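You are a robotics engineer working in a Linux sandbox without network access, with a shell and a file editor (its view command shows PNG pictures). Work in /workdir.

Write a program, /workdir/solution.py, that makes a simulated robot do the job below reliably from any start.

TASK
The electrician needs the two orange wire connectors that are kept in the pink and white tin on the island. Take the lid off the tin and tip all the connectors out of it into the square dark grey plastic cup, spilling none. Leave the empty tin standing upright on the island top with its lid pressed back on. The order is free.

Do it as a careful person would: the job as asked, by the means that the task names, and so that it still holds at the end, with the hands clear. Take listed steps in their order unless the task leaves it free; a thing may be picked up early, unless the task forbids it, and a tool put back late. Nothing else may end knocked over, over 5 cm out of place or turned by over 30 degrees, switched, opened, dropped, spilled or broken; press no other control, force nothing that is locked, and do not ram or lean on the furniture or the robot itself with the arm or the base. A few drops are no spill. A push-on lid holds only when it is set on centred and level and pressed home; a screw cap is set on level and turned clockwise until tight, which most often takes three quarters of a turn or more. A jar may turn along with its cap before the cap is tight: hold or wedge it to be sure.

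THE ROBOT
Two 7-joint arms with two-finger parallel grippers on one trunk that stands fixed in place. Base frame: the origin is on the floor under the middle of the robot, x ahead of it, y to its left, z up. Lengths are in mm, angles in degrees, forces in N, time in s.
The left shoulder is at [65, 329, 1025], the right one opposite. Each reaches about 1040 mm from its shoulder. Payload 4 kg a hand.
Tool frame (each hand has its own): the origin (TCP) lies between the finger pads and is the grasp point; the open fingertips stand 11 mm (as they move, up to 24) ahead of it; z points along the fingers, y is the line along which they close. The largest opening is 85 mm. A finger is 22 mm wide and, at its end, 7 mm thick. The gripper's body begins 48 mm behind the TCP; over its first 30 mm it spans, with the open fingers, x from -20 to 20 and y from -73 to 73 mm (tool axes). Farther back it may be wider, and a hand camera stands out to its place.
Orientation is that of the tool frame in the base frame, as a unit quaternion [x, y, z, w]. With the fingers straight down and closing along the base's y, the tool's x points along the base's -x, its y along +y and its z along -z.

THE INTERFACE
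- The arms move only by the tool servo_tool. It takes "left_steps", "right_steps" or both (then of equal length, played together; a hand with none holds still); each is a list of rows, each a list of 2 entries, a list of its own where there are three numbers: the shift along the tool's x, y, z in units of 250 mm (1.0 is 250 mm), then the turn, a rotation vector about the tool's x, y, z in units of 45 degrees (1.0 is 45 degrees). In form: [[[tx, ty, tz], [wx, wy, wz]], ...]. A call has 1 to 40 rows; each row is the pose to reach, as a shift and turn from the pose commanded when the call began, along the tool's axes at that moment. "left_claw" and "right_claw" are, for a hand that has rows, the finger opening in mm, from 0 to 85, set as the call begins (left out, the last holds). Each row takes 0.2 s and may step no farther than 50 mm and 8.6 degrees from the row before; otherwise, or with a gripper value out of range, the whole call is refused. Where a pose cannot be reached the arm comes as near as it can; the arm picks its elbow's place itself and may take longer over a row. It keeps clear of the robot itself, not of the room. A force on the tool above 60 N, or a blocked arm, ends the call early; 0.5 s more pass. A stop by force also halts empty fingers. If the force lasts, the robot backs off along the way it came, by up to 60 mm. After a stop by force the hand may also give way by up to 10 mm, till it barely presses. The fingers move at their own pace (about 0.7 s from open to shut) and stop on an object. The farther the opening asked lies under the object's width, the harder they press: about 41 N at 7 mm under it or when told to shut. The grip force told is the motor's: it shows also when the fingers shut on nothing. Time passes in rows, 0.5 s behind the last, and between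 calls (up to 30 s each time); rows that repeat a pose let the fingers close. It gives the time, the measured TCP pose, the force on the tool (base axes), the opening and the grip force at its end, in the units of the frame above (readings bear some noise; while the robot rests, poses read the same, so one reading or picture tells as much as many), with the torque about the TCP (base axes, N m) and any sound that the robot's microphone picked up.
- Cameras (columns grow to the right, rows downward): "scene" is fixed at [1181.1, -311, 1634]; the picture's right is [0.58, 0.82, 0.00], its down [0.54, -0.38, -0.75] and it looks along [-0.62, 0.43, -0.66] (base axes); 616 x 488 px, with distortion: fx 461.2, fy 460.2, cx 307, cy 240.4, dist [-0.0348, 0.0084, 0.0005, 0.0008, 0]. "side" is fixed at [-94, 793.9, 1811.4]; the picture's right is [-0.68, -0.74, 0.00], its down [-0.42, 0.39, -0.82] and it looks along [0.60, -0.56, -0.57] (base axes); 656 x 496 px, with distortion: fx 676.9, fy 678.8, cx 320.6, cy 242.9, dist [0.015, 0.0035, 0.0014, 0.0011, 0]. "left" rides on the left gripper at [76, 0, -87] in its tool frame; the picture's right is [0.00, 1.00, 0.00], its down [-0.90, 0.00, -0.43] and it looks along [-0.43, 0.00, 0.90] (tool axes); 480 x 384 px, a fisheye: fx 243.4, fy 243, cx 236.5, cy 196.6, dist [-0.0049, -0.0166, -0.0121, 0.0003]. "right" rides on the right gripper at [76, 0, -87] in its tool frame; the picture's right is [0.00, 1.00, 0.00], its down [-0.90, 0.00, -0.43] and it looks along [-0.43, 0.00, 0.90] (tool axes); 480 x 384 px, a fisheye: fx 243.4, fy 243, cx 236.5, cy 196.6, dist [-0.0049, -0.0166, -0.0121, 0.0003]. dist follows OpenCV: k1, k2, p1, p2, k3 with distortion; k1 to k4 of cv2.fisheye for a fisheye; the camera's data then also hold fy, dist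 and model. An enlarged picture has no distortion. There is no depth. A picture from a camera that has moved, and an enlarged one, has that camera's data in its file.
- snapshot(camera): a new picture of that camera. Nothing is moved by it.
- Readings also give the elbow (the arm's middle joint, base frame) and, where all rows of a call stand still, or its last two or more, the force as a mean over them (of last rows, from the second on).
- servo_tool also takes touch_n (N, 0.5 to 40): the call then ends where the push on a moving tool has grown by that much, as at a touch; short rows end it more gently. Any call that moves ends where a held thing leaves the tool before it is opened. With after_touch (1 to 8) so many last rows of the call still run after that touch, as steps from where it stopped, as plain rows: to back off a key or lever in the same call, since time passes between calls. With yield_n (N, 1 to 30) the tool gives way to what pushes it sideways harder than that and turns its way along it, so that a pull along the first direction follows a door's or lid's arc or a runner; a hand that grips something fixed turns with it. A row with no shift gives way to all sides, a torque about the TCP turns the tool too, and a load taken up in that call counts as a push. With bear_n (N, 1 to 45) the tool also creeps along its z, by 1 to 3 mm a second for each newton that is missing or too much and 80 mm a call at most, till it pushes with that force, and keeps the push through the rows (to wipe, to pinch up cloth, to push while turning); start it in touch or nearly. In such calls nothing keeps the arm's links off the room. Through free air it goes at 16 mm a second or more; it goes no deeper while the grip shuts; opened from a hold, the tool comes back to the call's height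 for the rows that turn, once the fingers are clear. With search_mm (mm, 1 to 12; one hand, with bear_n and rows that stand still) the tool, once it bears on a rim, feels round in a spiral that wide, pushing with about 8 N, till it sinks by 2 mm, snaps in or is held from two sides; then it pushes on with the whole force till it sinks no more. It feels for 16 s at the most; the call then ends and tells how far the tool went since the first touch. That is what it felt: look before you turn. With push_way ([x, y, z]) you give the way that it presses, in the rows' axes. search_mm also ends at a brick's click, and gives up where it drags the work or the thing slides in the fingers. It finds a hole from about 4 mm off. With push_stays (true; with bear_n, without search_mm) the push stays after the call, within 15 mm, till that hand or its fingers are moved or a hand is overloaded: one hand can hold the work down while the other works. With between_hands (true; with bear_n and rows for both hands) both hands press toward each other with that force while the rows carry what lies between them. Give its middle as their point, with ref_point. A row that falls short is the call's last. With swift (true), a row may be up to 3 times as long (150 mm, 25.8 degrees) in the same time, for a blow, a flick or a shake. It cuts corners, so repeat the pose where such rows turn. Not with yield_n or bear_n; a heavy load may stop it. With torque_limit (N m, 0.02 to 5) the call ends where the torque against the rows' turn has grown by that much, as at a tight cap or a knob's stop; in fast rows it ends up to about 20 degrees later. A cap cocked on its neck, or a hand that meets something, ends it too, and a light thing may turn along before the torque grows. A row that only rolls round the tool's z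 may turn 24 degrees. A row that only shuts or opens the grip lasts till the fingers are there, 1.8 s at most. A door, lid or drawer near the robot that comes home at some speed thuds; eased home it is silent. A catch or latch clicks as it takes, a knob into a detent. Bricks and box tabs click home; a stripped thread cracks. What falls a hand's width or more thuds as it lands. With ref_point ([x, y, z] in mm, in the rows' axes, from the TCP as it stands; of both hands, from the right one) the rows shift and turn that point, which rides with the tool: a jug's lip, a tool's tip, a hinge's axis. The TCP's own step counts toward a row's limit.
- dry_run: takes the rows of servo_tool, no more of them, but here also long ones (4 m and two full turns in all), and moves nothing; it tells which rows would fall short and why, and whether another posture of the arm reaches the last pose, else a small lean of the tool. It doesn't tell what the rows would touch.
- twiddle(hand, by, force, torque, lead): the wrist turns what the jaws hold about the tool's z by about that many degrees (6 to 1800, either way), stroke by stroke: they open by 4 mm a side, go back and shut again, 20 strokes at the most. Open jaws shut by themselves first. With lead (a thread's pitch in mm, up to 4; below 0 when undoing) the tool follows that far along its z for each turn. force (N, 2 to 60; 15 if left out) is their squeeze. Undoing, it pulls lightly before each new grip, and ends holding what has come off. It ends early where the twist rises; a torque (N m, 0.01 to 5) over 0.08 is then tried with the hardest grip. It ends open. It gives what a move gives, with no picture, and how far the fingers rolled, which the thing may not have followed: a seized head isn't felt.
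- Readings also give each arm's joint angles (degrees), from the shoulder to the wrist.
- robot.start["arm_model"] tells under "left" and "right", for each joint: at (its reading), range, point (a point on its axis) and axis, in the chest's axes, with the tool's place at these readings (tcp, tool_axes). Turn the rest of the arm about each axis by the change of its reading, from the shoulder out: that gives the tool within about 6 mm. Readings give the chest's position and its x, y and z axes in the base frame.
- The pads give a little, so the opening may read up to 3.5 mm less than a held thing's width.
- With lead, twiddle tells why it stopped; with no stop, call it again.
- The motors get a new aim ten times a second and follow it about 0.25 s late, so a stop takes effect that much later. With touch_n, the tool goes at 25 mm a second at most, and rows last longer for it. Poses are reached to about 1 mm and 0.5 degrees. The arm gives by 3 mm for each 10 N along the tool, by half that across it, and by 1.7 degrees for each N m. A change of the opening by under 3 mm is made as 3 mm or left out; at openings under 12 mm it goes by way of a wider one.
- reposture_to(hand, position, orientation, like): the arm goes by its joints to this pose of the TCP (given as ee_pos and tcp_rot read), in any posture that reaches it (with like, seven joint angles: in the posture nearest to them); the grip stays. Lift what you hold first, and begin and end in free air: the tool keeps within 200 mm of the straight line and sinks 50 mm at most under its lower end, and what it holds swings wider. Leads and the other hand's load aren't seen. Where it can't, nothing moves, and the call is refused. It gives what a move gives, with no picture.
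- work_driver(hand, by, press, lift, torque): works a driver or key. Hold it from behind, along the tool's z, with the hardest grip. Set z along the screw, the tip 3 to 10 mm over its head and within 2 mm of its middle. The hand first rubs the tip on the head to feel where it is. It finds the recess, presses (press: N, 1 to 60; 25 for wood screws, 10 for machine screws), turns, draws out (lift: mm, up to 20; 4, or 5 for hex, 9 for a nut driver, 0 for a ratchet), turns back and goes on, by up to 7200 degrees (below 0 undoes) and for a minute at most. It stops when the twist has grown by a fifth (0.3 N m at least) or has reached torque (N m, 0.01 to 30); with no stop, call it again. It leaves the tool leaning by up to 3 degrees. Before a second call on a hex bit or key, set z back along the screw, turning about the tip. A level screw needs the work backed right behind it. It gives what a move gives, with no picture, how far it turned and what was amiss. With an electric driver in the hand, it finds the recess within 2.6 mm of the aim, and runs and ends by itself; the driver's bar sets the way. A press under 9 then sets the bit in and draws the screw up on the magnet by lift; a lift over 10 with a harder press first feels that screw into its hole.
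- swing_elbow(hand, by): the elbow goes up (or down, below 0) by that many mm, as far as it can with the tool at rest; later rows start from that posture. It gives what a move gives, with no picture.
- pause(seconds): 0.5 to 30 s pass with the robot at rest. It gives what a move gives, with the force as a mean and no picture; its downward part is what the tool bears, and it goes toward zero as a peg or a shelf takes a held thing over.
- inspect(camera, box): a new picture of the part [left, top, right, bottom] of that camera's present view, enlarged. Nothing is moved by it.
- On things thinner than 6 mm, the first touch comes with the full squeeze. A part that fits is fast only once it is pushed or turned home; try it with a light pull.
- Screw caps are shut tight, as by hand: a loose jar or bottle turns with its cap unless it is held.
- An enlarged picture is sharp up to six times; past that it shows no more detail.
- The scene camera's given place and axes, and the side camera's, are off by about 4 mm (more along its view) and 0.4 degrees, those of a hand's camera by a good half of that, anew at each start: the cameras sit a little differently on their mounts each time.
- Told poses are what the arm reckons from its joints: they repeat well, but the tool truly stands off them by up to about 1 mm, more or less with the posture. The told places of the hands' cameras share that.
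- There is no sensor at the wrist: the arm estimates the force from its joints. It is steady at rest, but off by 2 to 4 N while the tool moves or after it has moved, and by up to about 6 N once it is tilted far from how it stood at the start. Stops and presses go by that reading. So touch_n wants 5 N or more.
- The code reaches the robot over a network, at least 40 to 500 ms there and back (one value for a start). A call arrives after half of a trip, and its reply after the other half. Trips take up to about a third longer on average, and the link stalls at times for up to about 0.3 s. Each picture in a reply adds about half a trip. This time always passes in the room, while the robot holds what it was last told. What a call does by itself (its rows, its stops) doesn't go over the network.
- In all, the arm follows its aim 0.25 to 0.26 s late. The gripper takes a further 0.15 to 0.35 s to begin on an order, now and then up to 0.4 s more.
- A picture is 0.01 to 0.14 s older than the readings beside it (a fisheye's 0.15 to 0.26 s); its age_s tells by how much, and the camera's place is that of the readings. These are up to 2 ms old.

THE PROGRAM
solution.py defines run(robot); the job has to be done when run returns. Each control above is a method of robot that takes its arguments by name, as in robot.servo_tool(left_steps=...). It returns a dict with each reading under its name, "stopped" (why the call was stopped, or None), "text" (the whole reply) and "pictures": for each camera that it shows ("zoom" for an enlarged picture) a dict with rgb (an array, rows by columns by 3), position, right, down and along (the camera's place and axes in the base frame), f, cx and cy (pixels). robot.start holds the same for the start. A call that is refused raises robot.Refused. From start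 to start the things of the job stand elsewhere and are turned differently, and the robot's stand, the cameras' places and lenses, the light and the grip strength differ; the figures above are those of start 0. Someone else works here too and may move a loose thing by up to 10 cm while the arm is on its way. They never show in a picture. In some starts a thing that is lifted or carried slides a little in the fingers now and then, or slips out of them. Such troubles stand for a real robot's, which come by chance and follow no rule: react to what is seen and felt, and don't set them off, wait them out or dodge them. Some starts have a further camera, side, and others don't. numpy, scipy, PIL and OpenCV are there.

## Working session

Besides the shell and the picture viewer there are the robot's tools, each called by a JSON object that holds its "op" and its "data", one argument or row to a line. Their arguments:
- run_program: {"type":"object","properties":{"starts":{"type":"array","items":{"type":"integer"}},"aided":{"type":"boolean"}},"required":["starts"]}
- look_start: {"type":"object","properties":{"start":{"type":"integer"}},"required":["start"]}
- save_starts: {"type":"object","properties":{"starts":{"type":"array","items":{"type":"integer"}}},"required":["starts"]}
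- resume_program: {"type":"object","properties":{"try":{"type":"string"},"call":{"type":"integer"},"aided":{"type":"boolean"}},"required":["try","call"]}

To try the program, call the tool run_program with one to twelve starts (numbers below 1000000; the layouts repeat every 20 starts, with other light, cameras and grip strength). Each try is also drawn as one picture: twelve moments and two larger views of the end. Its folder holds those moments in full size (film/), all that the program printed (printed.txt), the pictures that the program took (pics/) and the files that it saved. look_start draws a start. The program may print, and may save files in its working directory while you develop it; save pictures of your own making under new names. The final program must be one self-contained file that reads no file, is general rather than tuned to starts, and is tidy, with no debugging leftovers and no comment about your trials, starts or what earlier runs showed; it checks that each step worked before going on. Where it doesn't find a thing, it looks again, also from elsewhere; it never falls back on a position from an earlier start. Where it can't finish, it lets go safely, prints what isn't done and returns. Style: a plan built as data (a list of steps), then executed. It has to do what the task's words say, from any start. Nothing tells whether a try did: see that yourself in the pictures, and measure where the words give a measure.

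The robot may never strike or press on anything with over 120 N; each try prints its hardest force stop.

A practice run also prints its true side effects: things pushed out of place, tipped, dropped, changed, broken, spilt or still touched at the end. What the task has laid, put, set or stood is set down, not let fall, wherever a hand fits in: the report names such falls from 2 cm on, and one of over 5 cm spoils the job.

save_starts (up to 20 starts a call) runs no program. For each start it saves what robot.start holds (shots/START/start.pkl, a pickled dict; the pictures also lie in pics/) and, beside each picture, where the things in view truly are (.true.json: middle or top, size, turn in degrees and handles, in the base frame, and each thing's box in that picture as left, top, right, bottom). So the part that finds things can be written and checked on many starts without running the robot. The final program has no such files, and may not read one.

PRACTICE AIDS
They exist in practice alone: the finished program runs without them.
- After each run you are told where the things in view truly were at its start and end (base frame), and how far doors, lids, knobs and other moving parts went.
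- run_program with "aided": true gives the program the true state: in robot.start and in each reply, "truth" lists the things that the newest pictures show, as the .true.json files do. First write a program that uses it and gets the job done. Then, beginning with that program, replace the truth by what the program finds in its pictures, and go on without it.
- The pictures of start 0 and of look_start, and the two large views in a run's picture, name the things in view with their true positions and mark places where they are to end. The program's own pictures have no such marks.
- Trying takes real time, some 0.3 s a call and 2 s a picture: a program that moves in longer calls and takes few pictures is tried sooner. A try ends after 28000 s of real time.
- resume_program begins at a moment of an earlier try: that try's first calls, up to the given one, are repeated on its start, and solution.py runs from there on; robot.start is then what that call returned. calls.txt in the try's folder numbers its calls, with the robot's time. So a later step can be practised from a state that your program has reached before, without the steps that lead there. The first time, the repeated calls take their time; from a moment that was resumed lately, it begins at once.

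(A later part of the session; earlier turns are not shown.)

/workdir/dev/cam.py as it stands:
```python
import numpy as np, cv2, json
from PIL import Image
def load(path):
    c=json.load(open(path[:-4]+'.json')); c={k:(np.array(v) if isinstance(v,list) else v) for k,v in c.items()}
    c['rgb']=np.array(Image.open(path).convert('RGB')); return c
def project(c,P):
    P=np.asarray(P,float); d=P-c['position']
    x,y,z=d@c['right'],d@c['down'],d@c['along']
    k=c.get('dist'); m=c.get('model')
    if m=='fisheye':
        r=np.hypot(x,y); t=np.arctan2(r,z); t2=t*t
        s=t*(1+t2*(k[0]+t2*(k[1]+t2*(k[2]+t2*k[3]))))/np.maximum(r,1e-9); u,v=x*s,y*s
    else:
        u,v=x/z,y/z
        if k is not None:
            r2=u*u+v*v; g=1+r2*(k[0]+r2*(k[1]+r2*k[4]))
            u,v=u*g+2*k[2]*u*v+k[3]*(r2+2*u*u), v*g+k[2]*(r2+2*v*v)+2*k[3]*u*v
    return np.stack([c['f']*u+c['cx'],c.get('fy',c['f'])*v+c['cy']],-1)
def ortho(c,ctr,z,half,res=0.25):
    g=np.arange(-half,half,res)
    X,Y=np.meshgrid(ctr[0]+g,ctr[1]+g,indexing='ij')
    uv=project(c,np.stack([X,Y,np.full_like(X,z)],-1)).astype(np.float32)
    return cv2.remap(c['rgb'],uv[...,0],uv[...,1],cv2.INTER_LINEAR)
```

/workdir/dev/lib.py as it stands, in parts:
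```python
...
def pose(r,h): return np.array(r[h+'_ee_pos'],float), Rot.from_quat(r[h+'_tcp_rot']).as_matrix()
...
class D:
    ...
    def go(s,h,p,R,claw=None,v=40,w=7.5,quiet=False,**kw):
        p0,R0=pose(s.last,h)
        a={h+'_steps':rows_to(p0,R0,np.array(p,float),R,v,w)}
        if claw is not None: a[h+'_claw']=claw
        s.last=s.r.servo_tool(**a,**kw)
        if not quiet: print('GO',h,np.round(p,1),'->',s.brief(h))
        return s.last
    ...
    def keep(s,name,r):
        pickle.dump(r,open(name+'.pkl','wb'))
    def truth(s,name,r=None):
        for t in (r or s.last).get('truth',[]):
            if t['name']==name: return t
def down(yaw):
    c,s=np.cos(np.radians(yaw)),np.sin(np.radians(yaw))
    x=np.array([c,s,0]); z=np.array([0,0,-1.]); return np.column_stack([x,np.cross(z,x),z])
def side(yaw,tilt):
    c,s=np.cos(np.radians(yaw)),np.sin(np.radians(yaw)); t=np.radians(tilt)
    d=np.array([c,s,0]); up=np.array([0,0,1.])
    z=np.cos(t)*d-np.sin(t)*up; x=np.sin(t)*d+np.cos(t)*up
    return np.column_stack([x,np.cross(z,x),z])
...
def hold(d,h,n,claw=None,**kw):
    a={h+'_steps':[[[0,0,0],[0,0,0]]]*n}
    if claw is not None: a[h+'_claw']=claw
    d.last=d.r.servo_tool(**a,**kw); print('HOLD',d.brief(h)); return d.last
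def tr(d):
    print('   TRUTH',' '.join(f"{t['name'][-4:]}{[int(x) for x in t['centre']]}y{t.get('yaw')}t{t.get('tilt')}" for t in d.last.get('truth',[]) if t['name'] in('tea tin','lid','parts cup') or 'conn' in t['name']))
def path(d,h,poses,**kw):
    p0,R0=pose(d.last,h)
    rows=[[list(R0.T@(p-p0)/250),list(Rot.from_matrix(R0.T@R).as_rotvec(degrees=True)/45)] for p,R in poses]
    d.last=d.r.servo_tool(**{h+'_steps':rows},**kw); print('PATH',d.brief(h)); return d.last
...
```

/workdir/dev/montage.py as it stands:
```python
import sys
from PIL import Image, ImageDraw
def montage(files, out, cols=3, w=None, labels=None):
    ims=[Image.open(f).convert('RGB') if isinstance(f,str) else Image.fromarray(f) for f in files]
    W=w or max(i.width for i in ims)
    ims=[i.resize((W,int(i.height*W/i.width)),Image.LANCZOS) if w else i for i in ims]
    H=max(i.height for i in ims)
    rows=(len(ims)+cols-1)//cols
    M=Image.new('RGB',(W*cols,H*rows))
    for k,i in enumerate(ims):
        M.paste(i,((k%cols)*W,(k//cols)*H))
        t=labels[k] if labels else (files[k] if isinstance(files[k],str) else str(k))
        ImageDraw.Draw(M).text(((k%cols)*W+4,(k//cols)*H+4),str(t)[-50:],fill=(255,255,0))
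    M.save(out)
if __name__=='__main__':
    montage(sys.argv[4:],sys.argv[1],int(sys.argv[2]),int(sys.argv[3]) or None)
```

View /workdir/dev/m1.png

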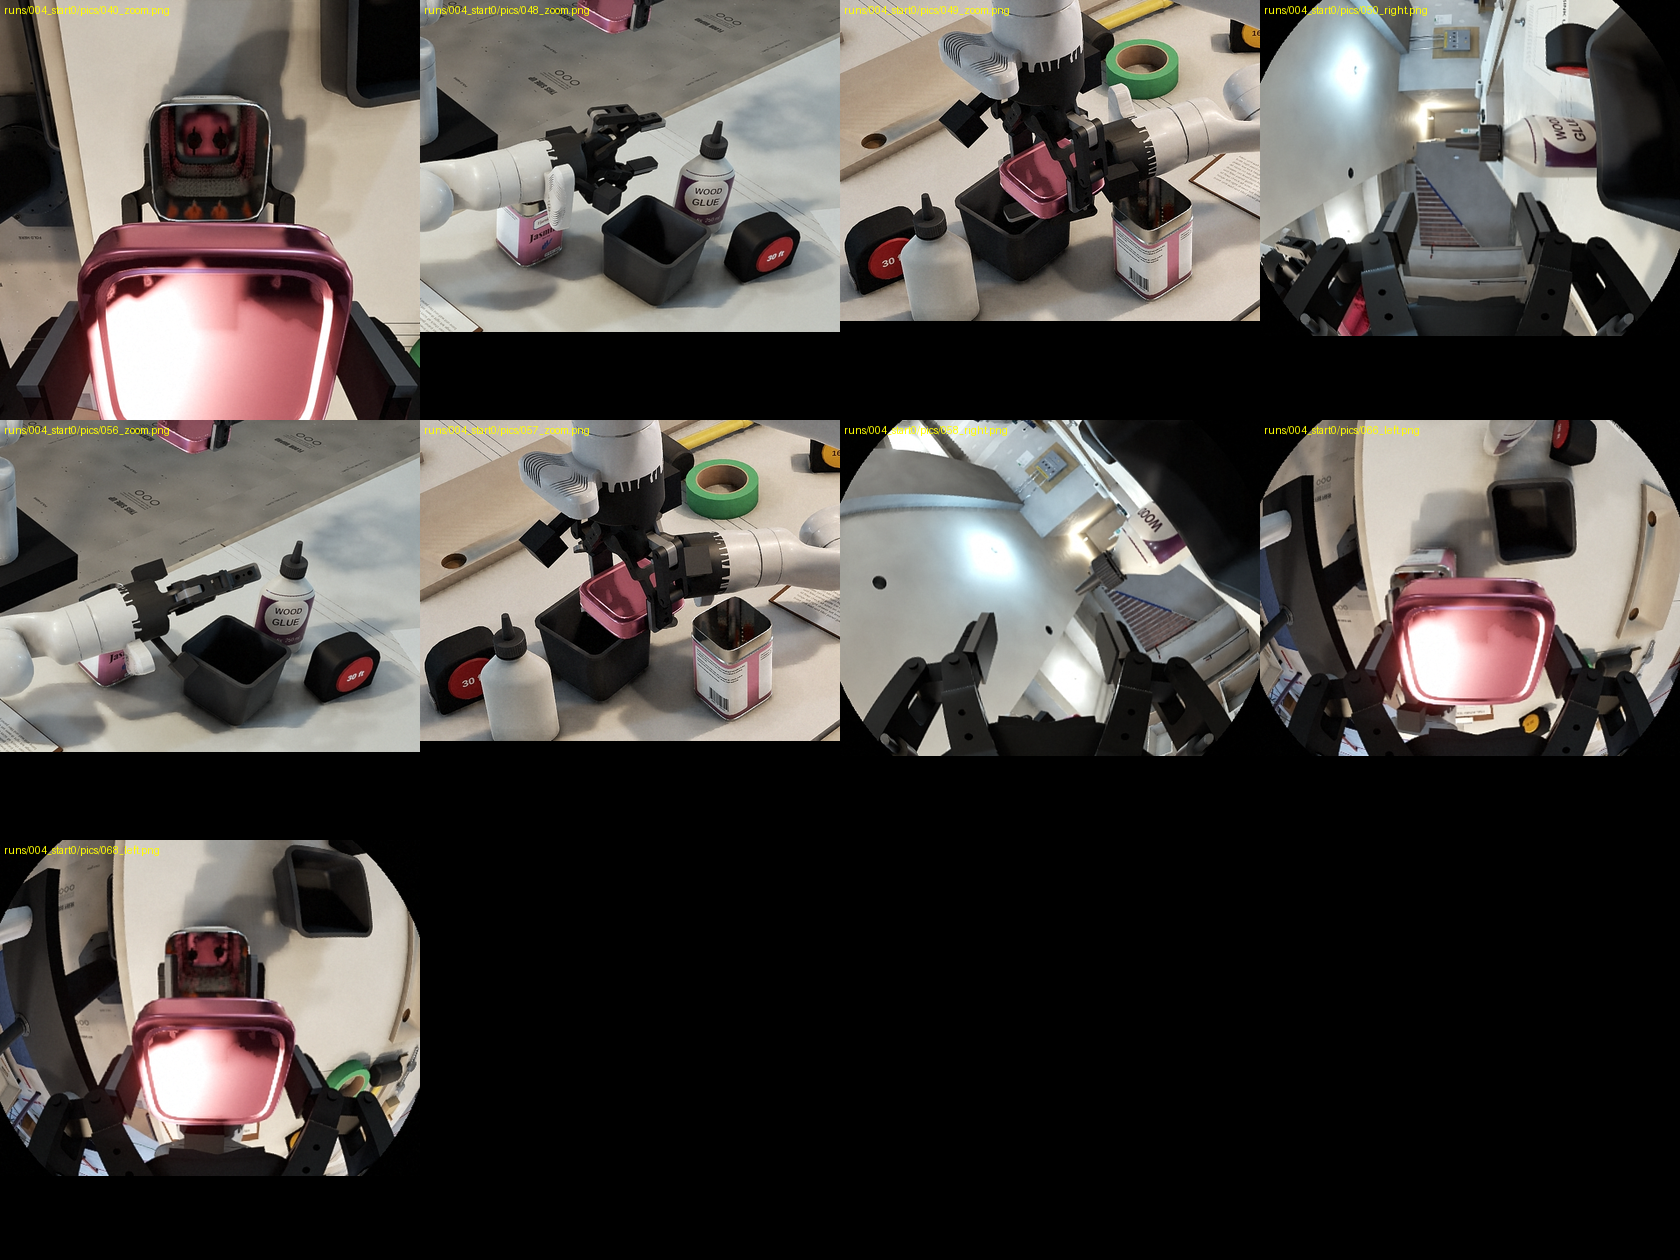

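```bash
cd /workdir; cat dev/lib.py > solution.py; cat >> solution.py <<'E'
def run(robot):
    d=D(robot)
    tin=np.array([581,210,890.]); cup=np.array([719,301,975.])
    RL=down(90); top=tin+[0,0,116]
    d.go('left',top+[-60,170,180],RL)
    R=side(90,15); g=np.array([581.3,204.9,940.6])
    for attempt in range(3):
        ok=True
        for z in range(10,81,10):
            d.go('right',g+[0,0,z],R,v=5); tr(d)
            if d.last['stopped'] or d.last['right_finger_force']<10: ok=False; print(d.last['text'][:400]); break
        if ok: break
        hold(d,'right',4,85); tr(d)
        p,_=pose(d.last,'right'); d.go('right',p-R[:,2]*80,R)
        t=d.truth('tea tin'); 
        if t['tilt']>3: return
        tin=np.array(t['centre'])-[0,0,56]; R=side(t['yaw'],15); g=tin+[0,-5,50]
        d.go('right',g-R[:,2]*80,R); d.go('right',g,R,v=20); hold(d,'right',5,60); tr(d)
    lip=R.T@(tin+[37,0,113]-g)
    def P(a):
        Ra=Rot.from_euler('z',-30,degrees=True).as_matrix()@Rot.from_euler('y',a,degrees=True).as_matrix()@side(90,15)
        dirn=np.array([np.cos(np.radians(-30)),np.sin(np.radians(-30)),0])
        h=np.interp(a,[0,45,90,120],[135,110,45,22])
        return cup-dirn*15+[0,0,h]-Ra@lip,Ra
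    d.go('right',*P(0)); tr(d)
    for a0,a1,n in[(0,60,12),(60,90,10),(90,100,5),(100,110,5),(110,120,5),(120,130,5)]:
        if d.last['stopped']: return
        path(d,'right',[P(a) for a in np.linspace(a0,a1,n+1)[1:]]); 
        r=robot.inspect(camera='scene',box=[290,110,510,310]); d.last['truth']=r['truth']; tr(d)
    path(d,'right',[P(a) for a in np.linspace(130,0,25)[1:]]); tr(d)
    if d.last['stopped']: return
    d.go('right',g+[0,0,80],R); d.go('right',g+[0,0,10],R); d.go('right',g,R,v=3,touch_n=6); tr(d)
    d.go('left',[680,230,1130],RL); d.last['truth']=robot.snapshot(camera='left')['truth']; tr(d)
    d.go('left',tin+[0,-30,216],RL); robot.snapshot(camera='left')
    RL=down(d.truth('tea tin')['yaw']); top=np.array(d.truth('tea tin')['centre'])+[0,0,60]
    d.go('left',top+[0.5,0.3,25],RL); d.go('left',top+[0.5,0.3,25],RL);tr(d)
    d.go('left',top+[0.5,0.3,-12],RL,v=3,touch_n=6); tr(d)
    for f in (8,15,25,35):
        hold(d,'left',4,bear_n=f); tr(d)
    hold(d,'left',5,85); tr(d)
    d.go('left',top+[0,0,100],RL); hold(d,'right',5,85); d.go('right',g-R[:,2]*100,R); tr(d)
E
```

```text
(no output)
```

{"op": "resume_program", "data": {
  "try": "003_start0",
  "call": 32,
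  "aided": true
}}

```text
start 0: the program ran to its end; ended at 112 s after 41 calls; force stops 0; side effects: cup island2 was pushed out of place; picture: runs/005_start0/film.png
truly, at the start (base frame, mm): tea tin middle [581.0, 210.0, 946.0], turned 90.0 degrees; parts cup middle [719.0, 301.0, 932.0], turned 9.0 degrees; island top top [1000.0, 0.0, 890.0], turned 90.0 degrees; lid middle [581.0, 210.0, 997.0], turned 90.0 degrees; fitting list middle [575.0, -95.0, 893.0], its own corners [[662.0, 58.0, 893.0], [448.0, 28.0, 893.0], [487.0, -248.0, 893.0], [701.0, -218.0, 893.0]], 100% lying open; clipboard middle [577.0, -113.0, 896.0], turned -172.0 degrees; first clipboard clip middle [597.0, -254.0, 908.0], turned to -0.0 degrees (shut 0.0, open 30.0)
truly, at the end (base frame, mm): tea tin middle [582.0, 218.0, 946.0], turned 90.0 degrees; parts cup middle [770.0, 316.0, 932.0], turned -11.0 degrees; wire connector middle [688.0, 293.0, 896.0], turned -93.0 degrees; island top top [1000.0, 0.0, 890.0], turned 90.0 degrees; lid middle [582.0, 218.0, 998.0], turned 90.0 degrees; fitting list middle [575.0, -95.0, 893.0], its own corners [[662.0, 58.0, 893.0], [448.0, 28.0, 893.0], [487.0, -248.0, 893.0], [701.0, -218.0, 893.0]], 100% lying open; clipboard middle [577.0, -113.0, 896.0], turned -172.0 degrees; island pan unit upper drawer middle [648.0, 272.0, 775.0], slid to 0.0 (shut 0.0, open 454.0); glue bottle middle [688.0, 427.0, 982.0], turned 55.0 degrees; tape measure middle [793.0, 439.0, 929.0], turned 80.0 degrees; tape roll middle [889.0, -51.0, 908.0], turned 90.0 degrees; first clipboard clip middle [597.0, -254.0, 908.0], turned to -0.0 degrees (shut 0.0, open 30.0); red tape measure hook middle [797.0, 460.0, 901.0],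 slid to -0.0 (shut 0.0, open 75.0); yellow tape measure hook middle [846.0, -230.0, 901.0], slid to -0.0 (shut 0.0, open 75.0); tape measure middle [833.0, -246.0, 929.0], turned 50.0 degrees
truly, parts that move: first clipboard clip turns from 0 (shut) to 30 (open) degrees: -0 at the start, -0 to -0 on the way, -0 at the end; island pan unit upper drawer slides from 0 (shut) to 454 (open) mm: 0 at the start, 0 to 0 on the way, 0 at the end; red tape measure hook slides from 0 (shut) to 75 (open) mm: -0 at the start, -0 to -0 on the way, -0 at the end; island pan unit centre drawer slides from 0 (shut) to 454 (open) mm: 0 at the start, 0 to 0 on the way, 0 at the end; yellow tape measure hook slides from 0 (shut) to 75 (open) mm: -0 at the start, -0 to -0 on the way, -0 at the end
3 1032. ] -> t=96.3 l p=[582.5, 215.9, 1030.8] F=[-2.2, -8.7, 10.1] M=[0.05, -0.38, 0.01] w=81.6 g=40.8 q=[12, 32, 0, 66, 0, 82, -102]  
   TRUTH  tin[582, 220, 948]y90.0t2  cup[770, 316, 932]y-11.0t0 ctor[688, 293, 896]y-93.0t98 lid[582, 215, 1016]y90.0t6
GO left [582.5 218.3 995. ] -> t=98.2 l p=[582.3, 222.1, 1014.8] F=[-0.4, -0.7, 2.0] M=[-0.42, -0.25, -0.04] w=81.6 g=40.7 q=[11, 32, 0, 68, -1, 80, -101] stopped in row 6 (left hand): the force on the tool changed by as much as was asked; the commanded pose now lies on the row's line, as far along as the tool got 
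   TRUTH  tin[582, 220, 947]y90.0t1  cup[770, 316, 932]y-11.0t0 ctor[688, 293, 896]y-93.0t98 lid[582, 221, 1000]y90.0t1
HOLD t=99.6 l p=[583.1, 221.8, 1014.2] F=[-2.0, -4.1, 6.5] M=[-0.21, -0.3, 0.05] w=81.6 g=41.0 q=[11, 32, 0, 68, -1, 80, -101]  
   TRUTH  tin[582, 220, 947]y90.0t1  cup[770, 316, 932]y-11.0t0 ctor[688, 293, 896]y-93.0t98 lid[583, 221, 999]y90.0t1
HOLD t=101.1 l p=[583.2, 221.4, 1013.8] F=[-4.3, -3.4, 14.2] M=[-0.1, -0.21, 0.12] w=81.6 g=40.8 q=[11, 32, 0, 68, -1, 80, -101]  
   TRUTH  tin[582, 219, 947]y90.0t1  cup[770, 316, 932]y-11.0t0 ctor[688, 293, 896]y-93.0t98 lid[583, 221, 999]y90.0t1
HOLD t=102.6 l p=[582.6, 220.9, 1012.4] F=[-5.1, -3.3, 24.6] M=[0.04, 0.0, 0.05] w=81.6 g=40.8 q=[12, 32, 0, 69, 0, 79, -102]  snap
   TRUTH  tin[582, 219, 947]y90.0t1  cup[770, 316, 932]y-11.0t0 ctor[688, 293, 896]y-93.0t98 lid[582, 220, 998]y90.0t1
HOLD t=104.0 l p=[582.7, 222.1, 1001.8] F=[-5.4, -1.8, 25.2] M=[-0.2, 0.04, 0.19] w=81.6 g=40.3 q=[12, 33, 0, 70, -1, 77, -101]  
   TRUTH  tin[582, 219, 947]y90.0t1  cup[770, 316, 932]y-11.0t0 ctor[688, 293, 896]y-93.0t98 lid[582, 220, 998]y90.0t1
HOLD t=106.8 l p=[582.8, 222.9, 1003.6] F=[0.0, 1.1, 1.2] M=[-0.14, -0.3, 0.0] w=85.2 g=0.0 q=[11, 32, 0, 70, -1, 78, -101]  pop
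   TRUTH  tin[582, 219, 947]y90.0t1  cup[770, 316, 932]y-11.0t0 ctor[688, 293, 896]y-93.0t98 lid[582, 221, 999]y90.0t1
GO left [ 582.  218. 1107.] -> t=108.2 l p=[582.8, 217.6, 1089.8] F=[-0.2, 1.2, 1.0] M=[-0.19, -0.25, 0.22] w=85.2 g=0.0 q=[13, 32, 1, 54, 0, 94, -102]  
HOLD t=110.2 r p=[582.0, 210.7, 974.7] F=[-1.1, 2.6, -0.6] M=[-0.07, -0.17, -0.36] w=85.2 g=0.1 q=[14, 58, -19, 78, 93, -52, -46]  
GO right [581.3 108.3 966.5] -> t=111.5 r p=[581.4, 108.0, 967.3] F=[0.5, 2.9, 2.4] M=[-0.61, 0.06, -0.07] w=85.2 g=0.0 q=[5, 53, -16, 86, 98, -58, -44]  
   TRUTH  tin[582, 218, 946]y90.0t0  cup[770, 316, 932]y-11.0t0 ctor[688, 293, 896]y-93.0t98 lid[582, 218, 998]y90.0t0
```

```bash
cd /workdir; R=runs/005_start0; cut -c1-230 $R/printed.txt | sed 's/M=\[[^]]*\]//' | head -48; P=$R/pics; python3 dev/montage.py dev/m1.png 4 420 $(ls $P/*.png | grep -v 000_ | tail -8)
```

```text
GO left [ 521.  380. 1186.] -> t=53.8 l p=[521.5, 379.8, 1186.6] F=[0.2, 1.4, 0.8]  w=81.6 g=40.6 q=[8, 23, 27, 53, -11, 106, -76]  
GO right [581.3 204.9 950.6] -> t=54.8 r p=[581.8, 205.5, 949.2] F=[1.0, 3.0, -4.1]  w=73.5 g=40.7 q=[14, 59, -21, 78, 96, -50, -46]  
   TRUTH  tin[582, 211, 955]y90.0t0  cup[719, 301, 932]y9.0t0 ctor[594, 210, 915]y90.0t0 ctor[570, 211, 915]y90.0t0 lid[522, 379, 1174]y90.0t0
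GO right [581.3 204.9 960.6] -> t=56.0 r p=[581.3, 204.8, 961.6] F=[1.3, 2.8, -3.1]  w=73.5 g=40.7 q=[14, 58, -20, 78, 96, -50, -48]  
   TRUTH  tin[581, 210, 967]y90.0t0  cup[719, 301, 932]y9.0t0 ctor[593, 210, 927]y90.0t0 ctor[569, 210, 927]y90.0t0 lid[522, 379, 1174]y90.0t0
GO right [581.3 204.9 970.6] -> t=57.2 r p=[580.5, 205.1, 970.4] F=[1.9, 3.5, -2.0]  w=73.5 g=40.8 q=[13, 57, -21, 79, 96, -50, -47]  
   TRUTH  tin[581, 210, 976]y89.0t0  cup[719, 301, 932]y9.0t0 ctor[593, 210, 936]y89.0t0 ctor[569, 210, 936]y89.0t0 lid[522, 379, 1174]y90.0t0
GO right [581.3 204.9 980.6] -> t=58.5 r p=[582.0, 204.6, 980.1] F=[-0.6, 3.3, -2.0]  w=73.5 g=40.8 q=[14, 56, -20, 78, 97, -50, -50]  
   TRUTH  tin[582, 210, 986]y90.0t0  cup[719, 301, 932]y9.0t0 ctor[594, 210, 946]y90.0t0 ctor[570, 210, 946]y90.0t0 lid[522, 379, 1174]y90.0t0
GO right [581.3 204.9 990.6] -> t=59.8 r p=[580.9, 204.9, 992.3] F=[-0.7, 2.4, 1.4]  w=73.5 g=40.5 q=[14, 55, -20, 78, 97, -50, -51]  
   TRUTH  tin[581, 216, 947]y91.0t0  cup[719, 301, 932]y9.0t0 ctor[597, 214, 907]y88.0t0 ctor[568, 215, 907]y92.0t0 lid[522, 379, 1174]y90.0t0
GO right [ 581.3  204.9 1000.6] -> t=60.9 r p=[581.0, 204.5, 998.7] F=[-0.3, 2.9, -1.8]  w=73.5 g=40.6 q=[14, 54, -20, 78, 98, -50, -53]  
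   TRUTH  tin[581, 215, 953]y91.0t0  cup[719, 301, 932]y9.0t0 ctor[597, 214, 913]y88.0t0 ctor[568, 215, 913]y92.0t0 lid[522, 379, 1174]y90.0t0
GO right [ 581.3  204.9 1010.6] -> t=62.3 r p=[582.3, 204.9, 1010.9] F=[-2.3, 3.2, -1.7]  w=73.5 g=40.4 q=[14, 53, -20, 77, 99, -51, -54]  
   TRUTH  tin[582, 216, 966]y91.0t0  cup[719, 301, 932]y9.0t0 ctor[598, 215, 926]y88.0t0 ctor[570, 215, 926]y92.0t0 lid[522, 379, 1174]y90.0t0
GO right [ 581.3  204.9 1020.6] -> t=63.4 r p=[580.3, 205.3, 1020.9] F=[-1.1, 3.3, -1.0]  w=73.5 g=40.4 q=[14, 52, -20, 77, 99, -51, -55]  
   TRUTH  tin[580, 216, 975]y91.0t0  cup[719, 301, 932]y9.0t0 ctor[596, 215, 935]y88.0t0 ctor[568, 215, 935]y92.0t0 lid[522, 379, 1174]y90.0t0
GO right [ 671.7  322.4 1047.6] -> t=65.0 r p=[672.1, 322.1, 1046.0] F=[1.3, 3.6, -2.4]  w=73.5 g=40.1 q=[35, 53, -11, 66, 55, -18, -40]  
   TRUTH  tin[677, 331, 1001]y61.0t1  cup[769, 316, 933]y-11.0t0 ctor[689, 322, 960]y58.0t1 ctor[665, 337, 961]y62.0t1 lid[521, 380, 1174]y90.0t0
PATH t=68.1 r p=[641.6, 340.0, 1063.4] F=[-0.2, 2.2, -2.2]  w=73.5 g=41.5 q=[20, 62, -41, 63, 81, -20, -99]  
   TRUTH  tin[613, 369, 1041]y60.0t60  cup[770, 316, 932]y-11.0t0 ctor[595, 378, 997]y60.0t68 ctor[591, 380, 1007]y57.0t84 lid[522, 379, 1174]y90.0t0
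PATH t=71.0 r p=[648.8, 335.2, 1057.4] F=[-0.3, 4.1, -2.1]  w=73.5 g=41.2 q=[17, 70, -48, 62, 79, -26, -117]  
   TRUTH  tin[615, 367, 1058]y60.0t90  cup[770, 316, 932]y-11.0t0 ctor[583, 390, 1030]y62.0t98 ctor[575, 377, 1030]y-92.0t98 lid[522, 379, 1174]y90.0t0
PATH t=72.9 r p=[655.9, 331.9, 1059.2] F=[-0.8, 4.5, -2.9]  w=73.5 g=40.8 q=[16, 72, -50, 61, 78, -28, -124]  
   TRUTH  tin[623, 364, 1068]y60.0t100  cup[770, 316, 932]y-11.0t0 ctor[586, 387, 1047]y68.0t108 ctor[579, 375, 1047]y-74.0t108 lid[522, 379, 1174]y90.0t0
PATH t=74.8 r p=[664.1, 327.4, 1060.6] F=[-2.1, 4.1, -2.9]  w=73.5 g=40.6 q=[15, 74, -52, 60, 79, -30, -133]  
   TRUTH  tin[632, 358, 1077]y60.0t111  cup[770, 316, 932]y-11.0t0 ctor[636, 377, 1051]y30.0t122 ctor[716, 297, 1008]y-90.0t118 lid[522, 379, 1174]y90.0t0
PATH t=76.7 r p=[672.2, 321.9, 1060.2] F=[-2.0, 5.5, -3.4]  w=73.5 g=40.5 q=[14, 76, -54, 60, 76, -31, -136]  thud, thud
   TRUTH  tin[644, 351, 1083]y59.0t120  cup[770, 316, 932]y-11.0t0 ctor[688, 293, 896]y-93.0t98 ctor[746, 286, 906]y-150.0t0 lid[522, 379, 1174]y90.0t0
PATH t=78.5 r p=[682.8, 315.9, 1064.4] F=[-1.3, 3.3, -3.7]  w=73.5 g=40.8 q=[14, 78, -56, 60, 75, -32, -142]  
   TRUTH  tin[658, 342, 1094]y59.0t130  cup[770, 316, 932]y-11.0t0 ctor[688, 293, 896]y-93.0t98 ctor[746, 286, 906]y-150.0t0 lid[522, 379, 1174]y90.0t0
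PATH t=84.4 r p=[671.1, 323.0, 1048.5] F=[0.2, 3.9, -1.1]  w=73.5 g=40.5 q=[35, 53, -12, 66, 55, -17, -40]  
   TRUTH  tin[676, 332, 1003]y61.0t1  cup[770, 316, 932]y-11.0t0 ctor[688, 293, 896]y-93.0t98 ctor[746, 286, 906]y-150.0t0 lid[522, 379, 1174]y90.0t0
GO right [ 581.3  204.9 1020.6] -> t=86.1 r p=[581.3, 204.0, 1020.7] F=[-0.9, 3.9, -2.4]  w=73.5 g=40.6 q=[15, 52, -18, 77, 97, -53, -55]  
GO right [581.3 204.9 950.6] -> t=87.2 r p=[582.1, 208.9, 976.1] F=[-2.7, 6.0, 24.8]  w=74.1 g=37.1 q=[15, 57, -19, 78, 94, -52, -47]  
GO right [581.3 204.9 940.6] -> t=88.6 r p=[582.5, 209.4, 974.3] F=[-0.1, 3.1, -0.8]  w=73.5 g=41.2 q=[14, 58, -19, 78, 94, -52, -46] stopped in row 4 (right hand): the force on the tool changed by as much as
   TRUTH  tin[583, 218, 947]y90.0t0  cup[770, 316, 932]y-11.0t0 ctor[688, 293, 896]y-93.0t98 ctor[746, 286, 906]y-150.0t0 lid[521, 379, 1174]y90.0t0
GO left [ 680  230 1130] -> t=91.8 l p=[652.6, 254.7, 1138.2] F=[-0.3, -0.1, -0.5]  w=81.6 g=41.0 q=[7, 49, 0, 13, 0, 118, -97]  
   TRUTH  tin[582, 218, 946]y90.0t0  cup[770, 316, 932]y-11.0t0 ctor[688, 293, 896]y-93.0t98 ctor[746, 286, 906]y-150.0t0 lid[653, 254, 1121]y90.0t0
GO left [ 581.  180. 1106.] -> t=93.7 l p=[580.7, 181.7, 1107.4] F=[2.3, 2.7, 2.7]  w=81.6 g=40.9 q=[16, 33, 0, 50, 0, 96, -106]  
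GO left [ 582.5  218.3 1032. ] -> t=95.2 l p=[581.4, 212.3, 1037.5] F=[0.4, -5.8, 10.4]  w=81.6 g=40.6 q=[13, 32, 0, 65, 0, 84, -102]  
GO left [ 582.5  218.3 1032. ] -> t=96.3 l p=[582.5, 215.9, 1030.8] F=[-2.2, -8.7, 10.1]  w=81.6 g=40.8 q=[12, 32, 0, 66, 0, 82, -102]  
   TRUTH  tin[582, 220, 948]y90.0t2  cup[770, 316, 932]y-11.0t0 ctor[688, 293, 896]y-93.0t98 lid[582, 215, 1016]y90.0t6
GO left [582.5 218.3 995. ] -> t=98.2 l p=[582.3, 222.1, 1014.8] F=[-0.4, -0.7, 2.0]  w=81.6 g=40.7 q=[11, 32, 0, 68, -1, 80, -101] stopped in row 6 (left hand): the force on the tool changed by as much as w
   TRUTH  tin[582, 220, 947]y90.0t1  cup[770, 316, 932]y-11.0t0 ctor[688, 293, 896]y-93.0t98 lid[582, 221, 1000]y90.0t1
HOLD t=99.6 l p=[583.1, 221.8, 1014.2] F=[-2.0, -4.1, 6.5]  w=81.6 g=41.0 q=[11, 32, 0, 68, -1, 80, -101]  
   TRUTH  tin[582, 220, 947]y90.0t1  cup[770, 316, 932]y-11.0t0 ctor[688, 293, 896]y-93.0t98 lid[583, 221, 999]y90.0t1
HOLD t=101.1 l p=[583.2, 221.4, 1013.8] F=[-4.3, -3.4, 14.2]  w=81.6 g=40.8 q=[11, 32, 0, 68, -1, 80, -101]  
```

View /workdir/dev/m1.png

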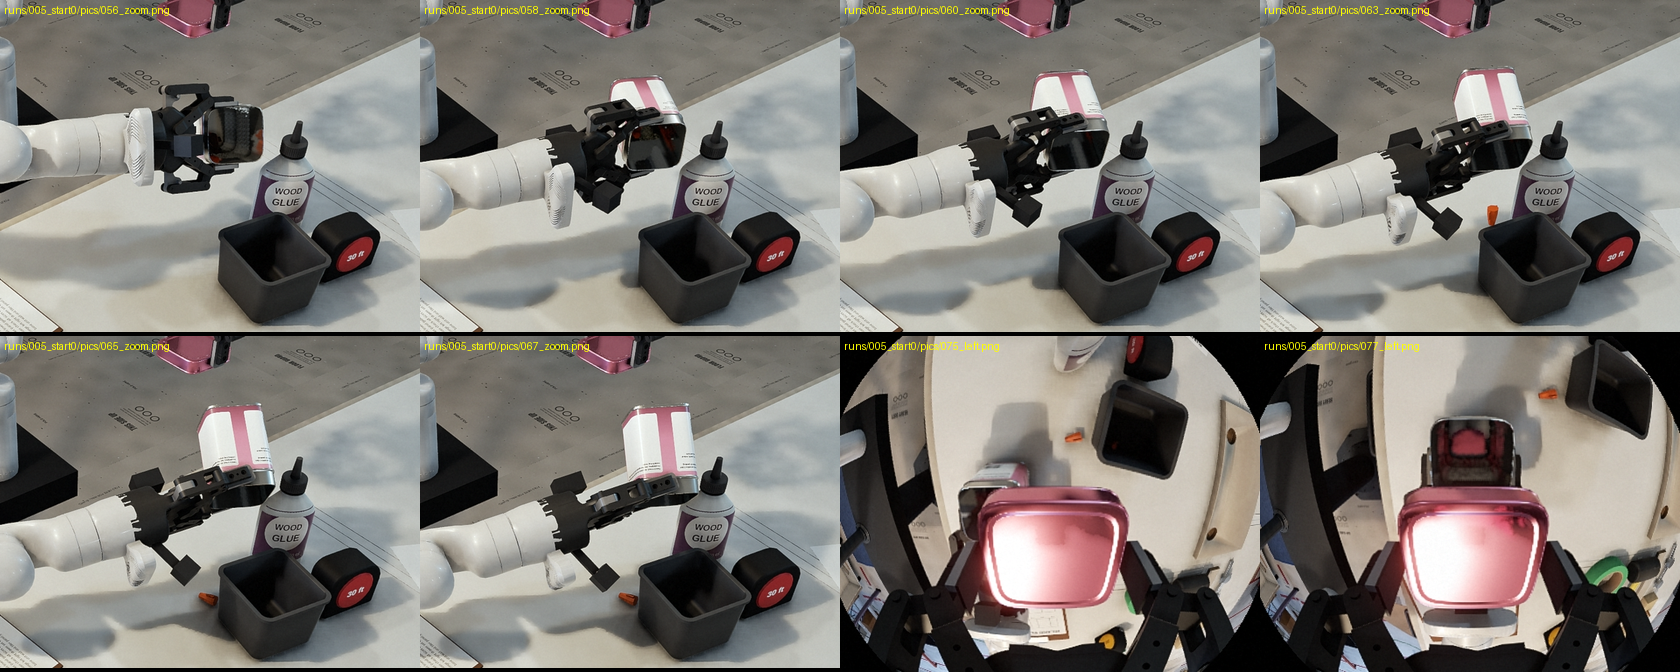

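```bash
cd /workdir
cat dev/lib.py > solution.py; sed -n '/^def project/,/^def ortho/p' dev/cam.py | head -n -1 >> solution.py; cat >> solution.py <<'E'
def run(robot):
    d=D(robot)
    c=robot.start['pictures']['scene']
    p=np.array([480,150,1130.]); v=p+[0,0,100]-c['position']; v/=np.linalg.norm(v)
    for k,(name,claw) in enumerate([('y',85),('x',85),('x',73)]):
        z=np.array([0,0,-1.]); z-=v*(z@v); z/=np.linalg.norm(z)
        R=np.column_stack([np.cross(v,z),v,z]) if name=='y' else np.column_stack([v,np.cross(z,v),z])
        d.go('left',p,R,claw=claw); hold(d,'left',4)
        u=project(c,p-z*120); r=robot.inspect(camera='scene',box=[int(u[0]-100),int(max(0,u[1]-100)),int(u[0]+100),int(u[1]+100)])
        d.keep(f'h{k}',(r['pictures']['zoom'],pose(d.last,'left')))
E
```

```text
(no output)
```

{"op": "run_program", "data": {
  "starts": [6]
}}

```text
start 6: the program ran to its end; ended at 12 s after 9 calls; force stops 0; side effects: none; picture: runs/006_start6/film.png
truly, at the start (base frame, mm): tea tin middle [630.0, 277.0, 946.0], turned 90.0 degrees; parts cup middle [881.0, 105.0, 932.0], turned 22.0 degrees; island top top [1000.0, -50.0, 890.0], turned 90.0 degrees; lid middle [630.0, 277.0, 997.0], turned 90.0 degrees; fitting list middle [575.0, -145.0, 893.0], its own corners [[662.0, 8.0, 893.0], [448.0, -22.0, 893.0], [487.0, -298.0, 893.0], [701.0, -268.0, 893.0]], 100% lying open; clipboard middle [577.0, -163.0, 896.0], turned -172.0 degrees
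truly, at the end (base frame, mm): tea tin middle [630.0, 277.0, 946.0], turned 90.0 degrees; parts cup middle [881.0, 105.0, 932.0], turned 22.0 degrees; island top top [1000.0, -50.0, 890.0], turned 90.0 degrees; lid middle [630.0, 277.0, 997.0], turned 90.0 degrees; glue bottle middle [688.0, 377.0, 982.0], turned 55.0 degrees; fitting list middle [575.0, -145.0, 893.0], its own corners [[662.0, 8.0, 893.0], [448.0, -22.0, 893.0], [487.0, -298.0, 893.0], [701.0, -268.0, 893.0]], 100% lying open; island pan unit upper drawer middle [648.0, 222.0, 775.0], slid to 0.0 (shut 0.0, open 454.0); clipboard middle [577.0, -163.0, 896.0], turned -172.0 degrees; tape measure middle [793.0, 389.0, 929.0], turned 80.0 degrees
truly, parts that move: island pan unit upper drawer slides from 0 (shut) to 454 (open) mm: 0 at the start, 0 to 0 on the way, 0 at the end
GO left [ 480.  150. 1130.] -> t=3.1 l p=[479.3, 149.5, 1129.6] F=[-1.6, 1.1, -0.2] M=[-0.16, -0.06, -0.14] w=85.2 g=0.0 q=[47, 4, 19, 91, 9, 64, 62]  
HOLD t=4.6 l p=[479.4, 149.8, 1130.1] F=[-0.5, 0.5, -0.3] M=[-0.06, -0.06, -0.19] w=85.2 g=0.0 q=[47, 4, 19, 91, 9, 64, 62]  
GO left [ 480.  150. 1130.] -> t=7.8 l p=[480.2, 149.6, 1130.0] F=[0.1, 0.9, -0.4] M=[-0.02, 0.09, -0.26] w=85.2 g=0.1 q=[41, 4, 11, 91, 11, 64, 150]  
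HOLD t=9.2 l p=[480.5, 149.9, 1130.0] F=[0.2, 0.8, -0.7] M=[-0.09, 0.07, -0.21] w=85.2 g=0.1 q=[41, 4, 11, 91, 11, 64, 150]  
GO left [ 480.  150. 1130.] -> t=10.7 l p=[480.4, 149.9, 1130.0] F=[0.1, 0.0, 0.7] M=[-0.02, 0.08, -0.16] w=73.3 g=0.0 q=[40, 4, 11, 91, 10, 64, 151]  
HOLD t=12.1 l p=[480.5, 149.9, 1130.0] F=[0.1, 0.1, 0.7] M=[-0.02, 0.08, -0.15] w=73.3 g=0.1 q=[40, 4, 11, 91, 10, 64, 151]
```

```bash
cd /workdir; cat > dev/t3.py <<'E'
import sys,pickle; sys.path.insert(0,'dev')
from cam import *; from montage import montage
out=[]
for k in range(3):
    c,(p,R)=pickle.load(open(f'runs/006_start6/h{k}.pkl','rb'))
    a,b=np.meshgrid(np.arange(-130,130,0.5),np.arange(-330,40,0.5))
    P=p+a[...,None]*R[:,0 if k==0 else 1]+b[...,None]*R[:,2]
    uv=project(c,P).astype(np.float32); o=cv2.remap(c['rgb'],uv[...,0],uv[...,1],cv2.INTER_LINEAR)
    o=(255*(o/255.)**0.6).astype(np.uint8)
    for x in range(-120,130,20): o[:,(x+130)*2]=o[:,(x+130)*2]*0.6+np.array([0,100,0]); cv2.putText(o,str(x),((x+130)*2-10,735),0,0.35,(255,0,0))
    for z in range(-320,40,20): o[(z+330)*2]=o[(z+330)*2]*0.6+np.array([0,100,0]); cv2.putText(o,str(z),(0,(z+330)*2),0,0.35,(255,0,0))
    out.append(o)
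montage(out,'dev/m1.png',3)
E
python3 dev/t3.py
```

```text
(no output)
```

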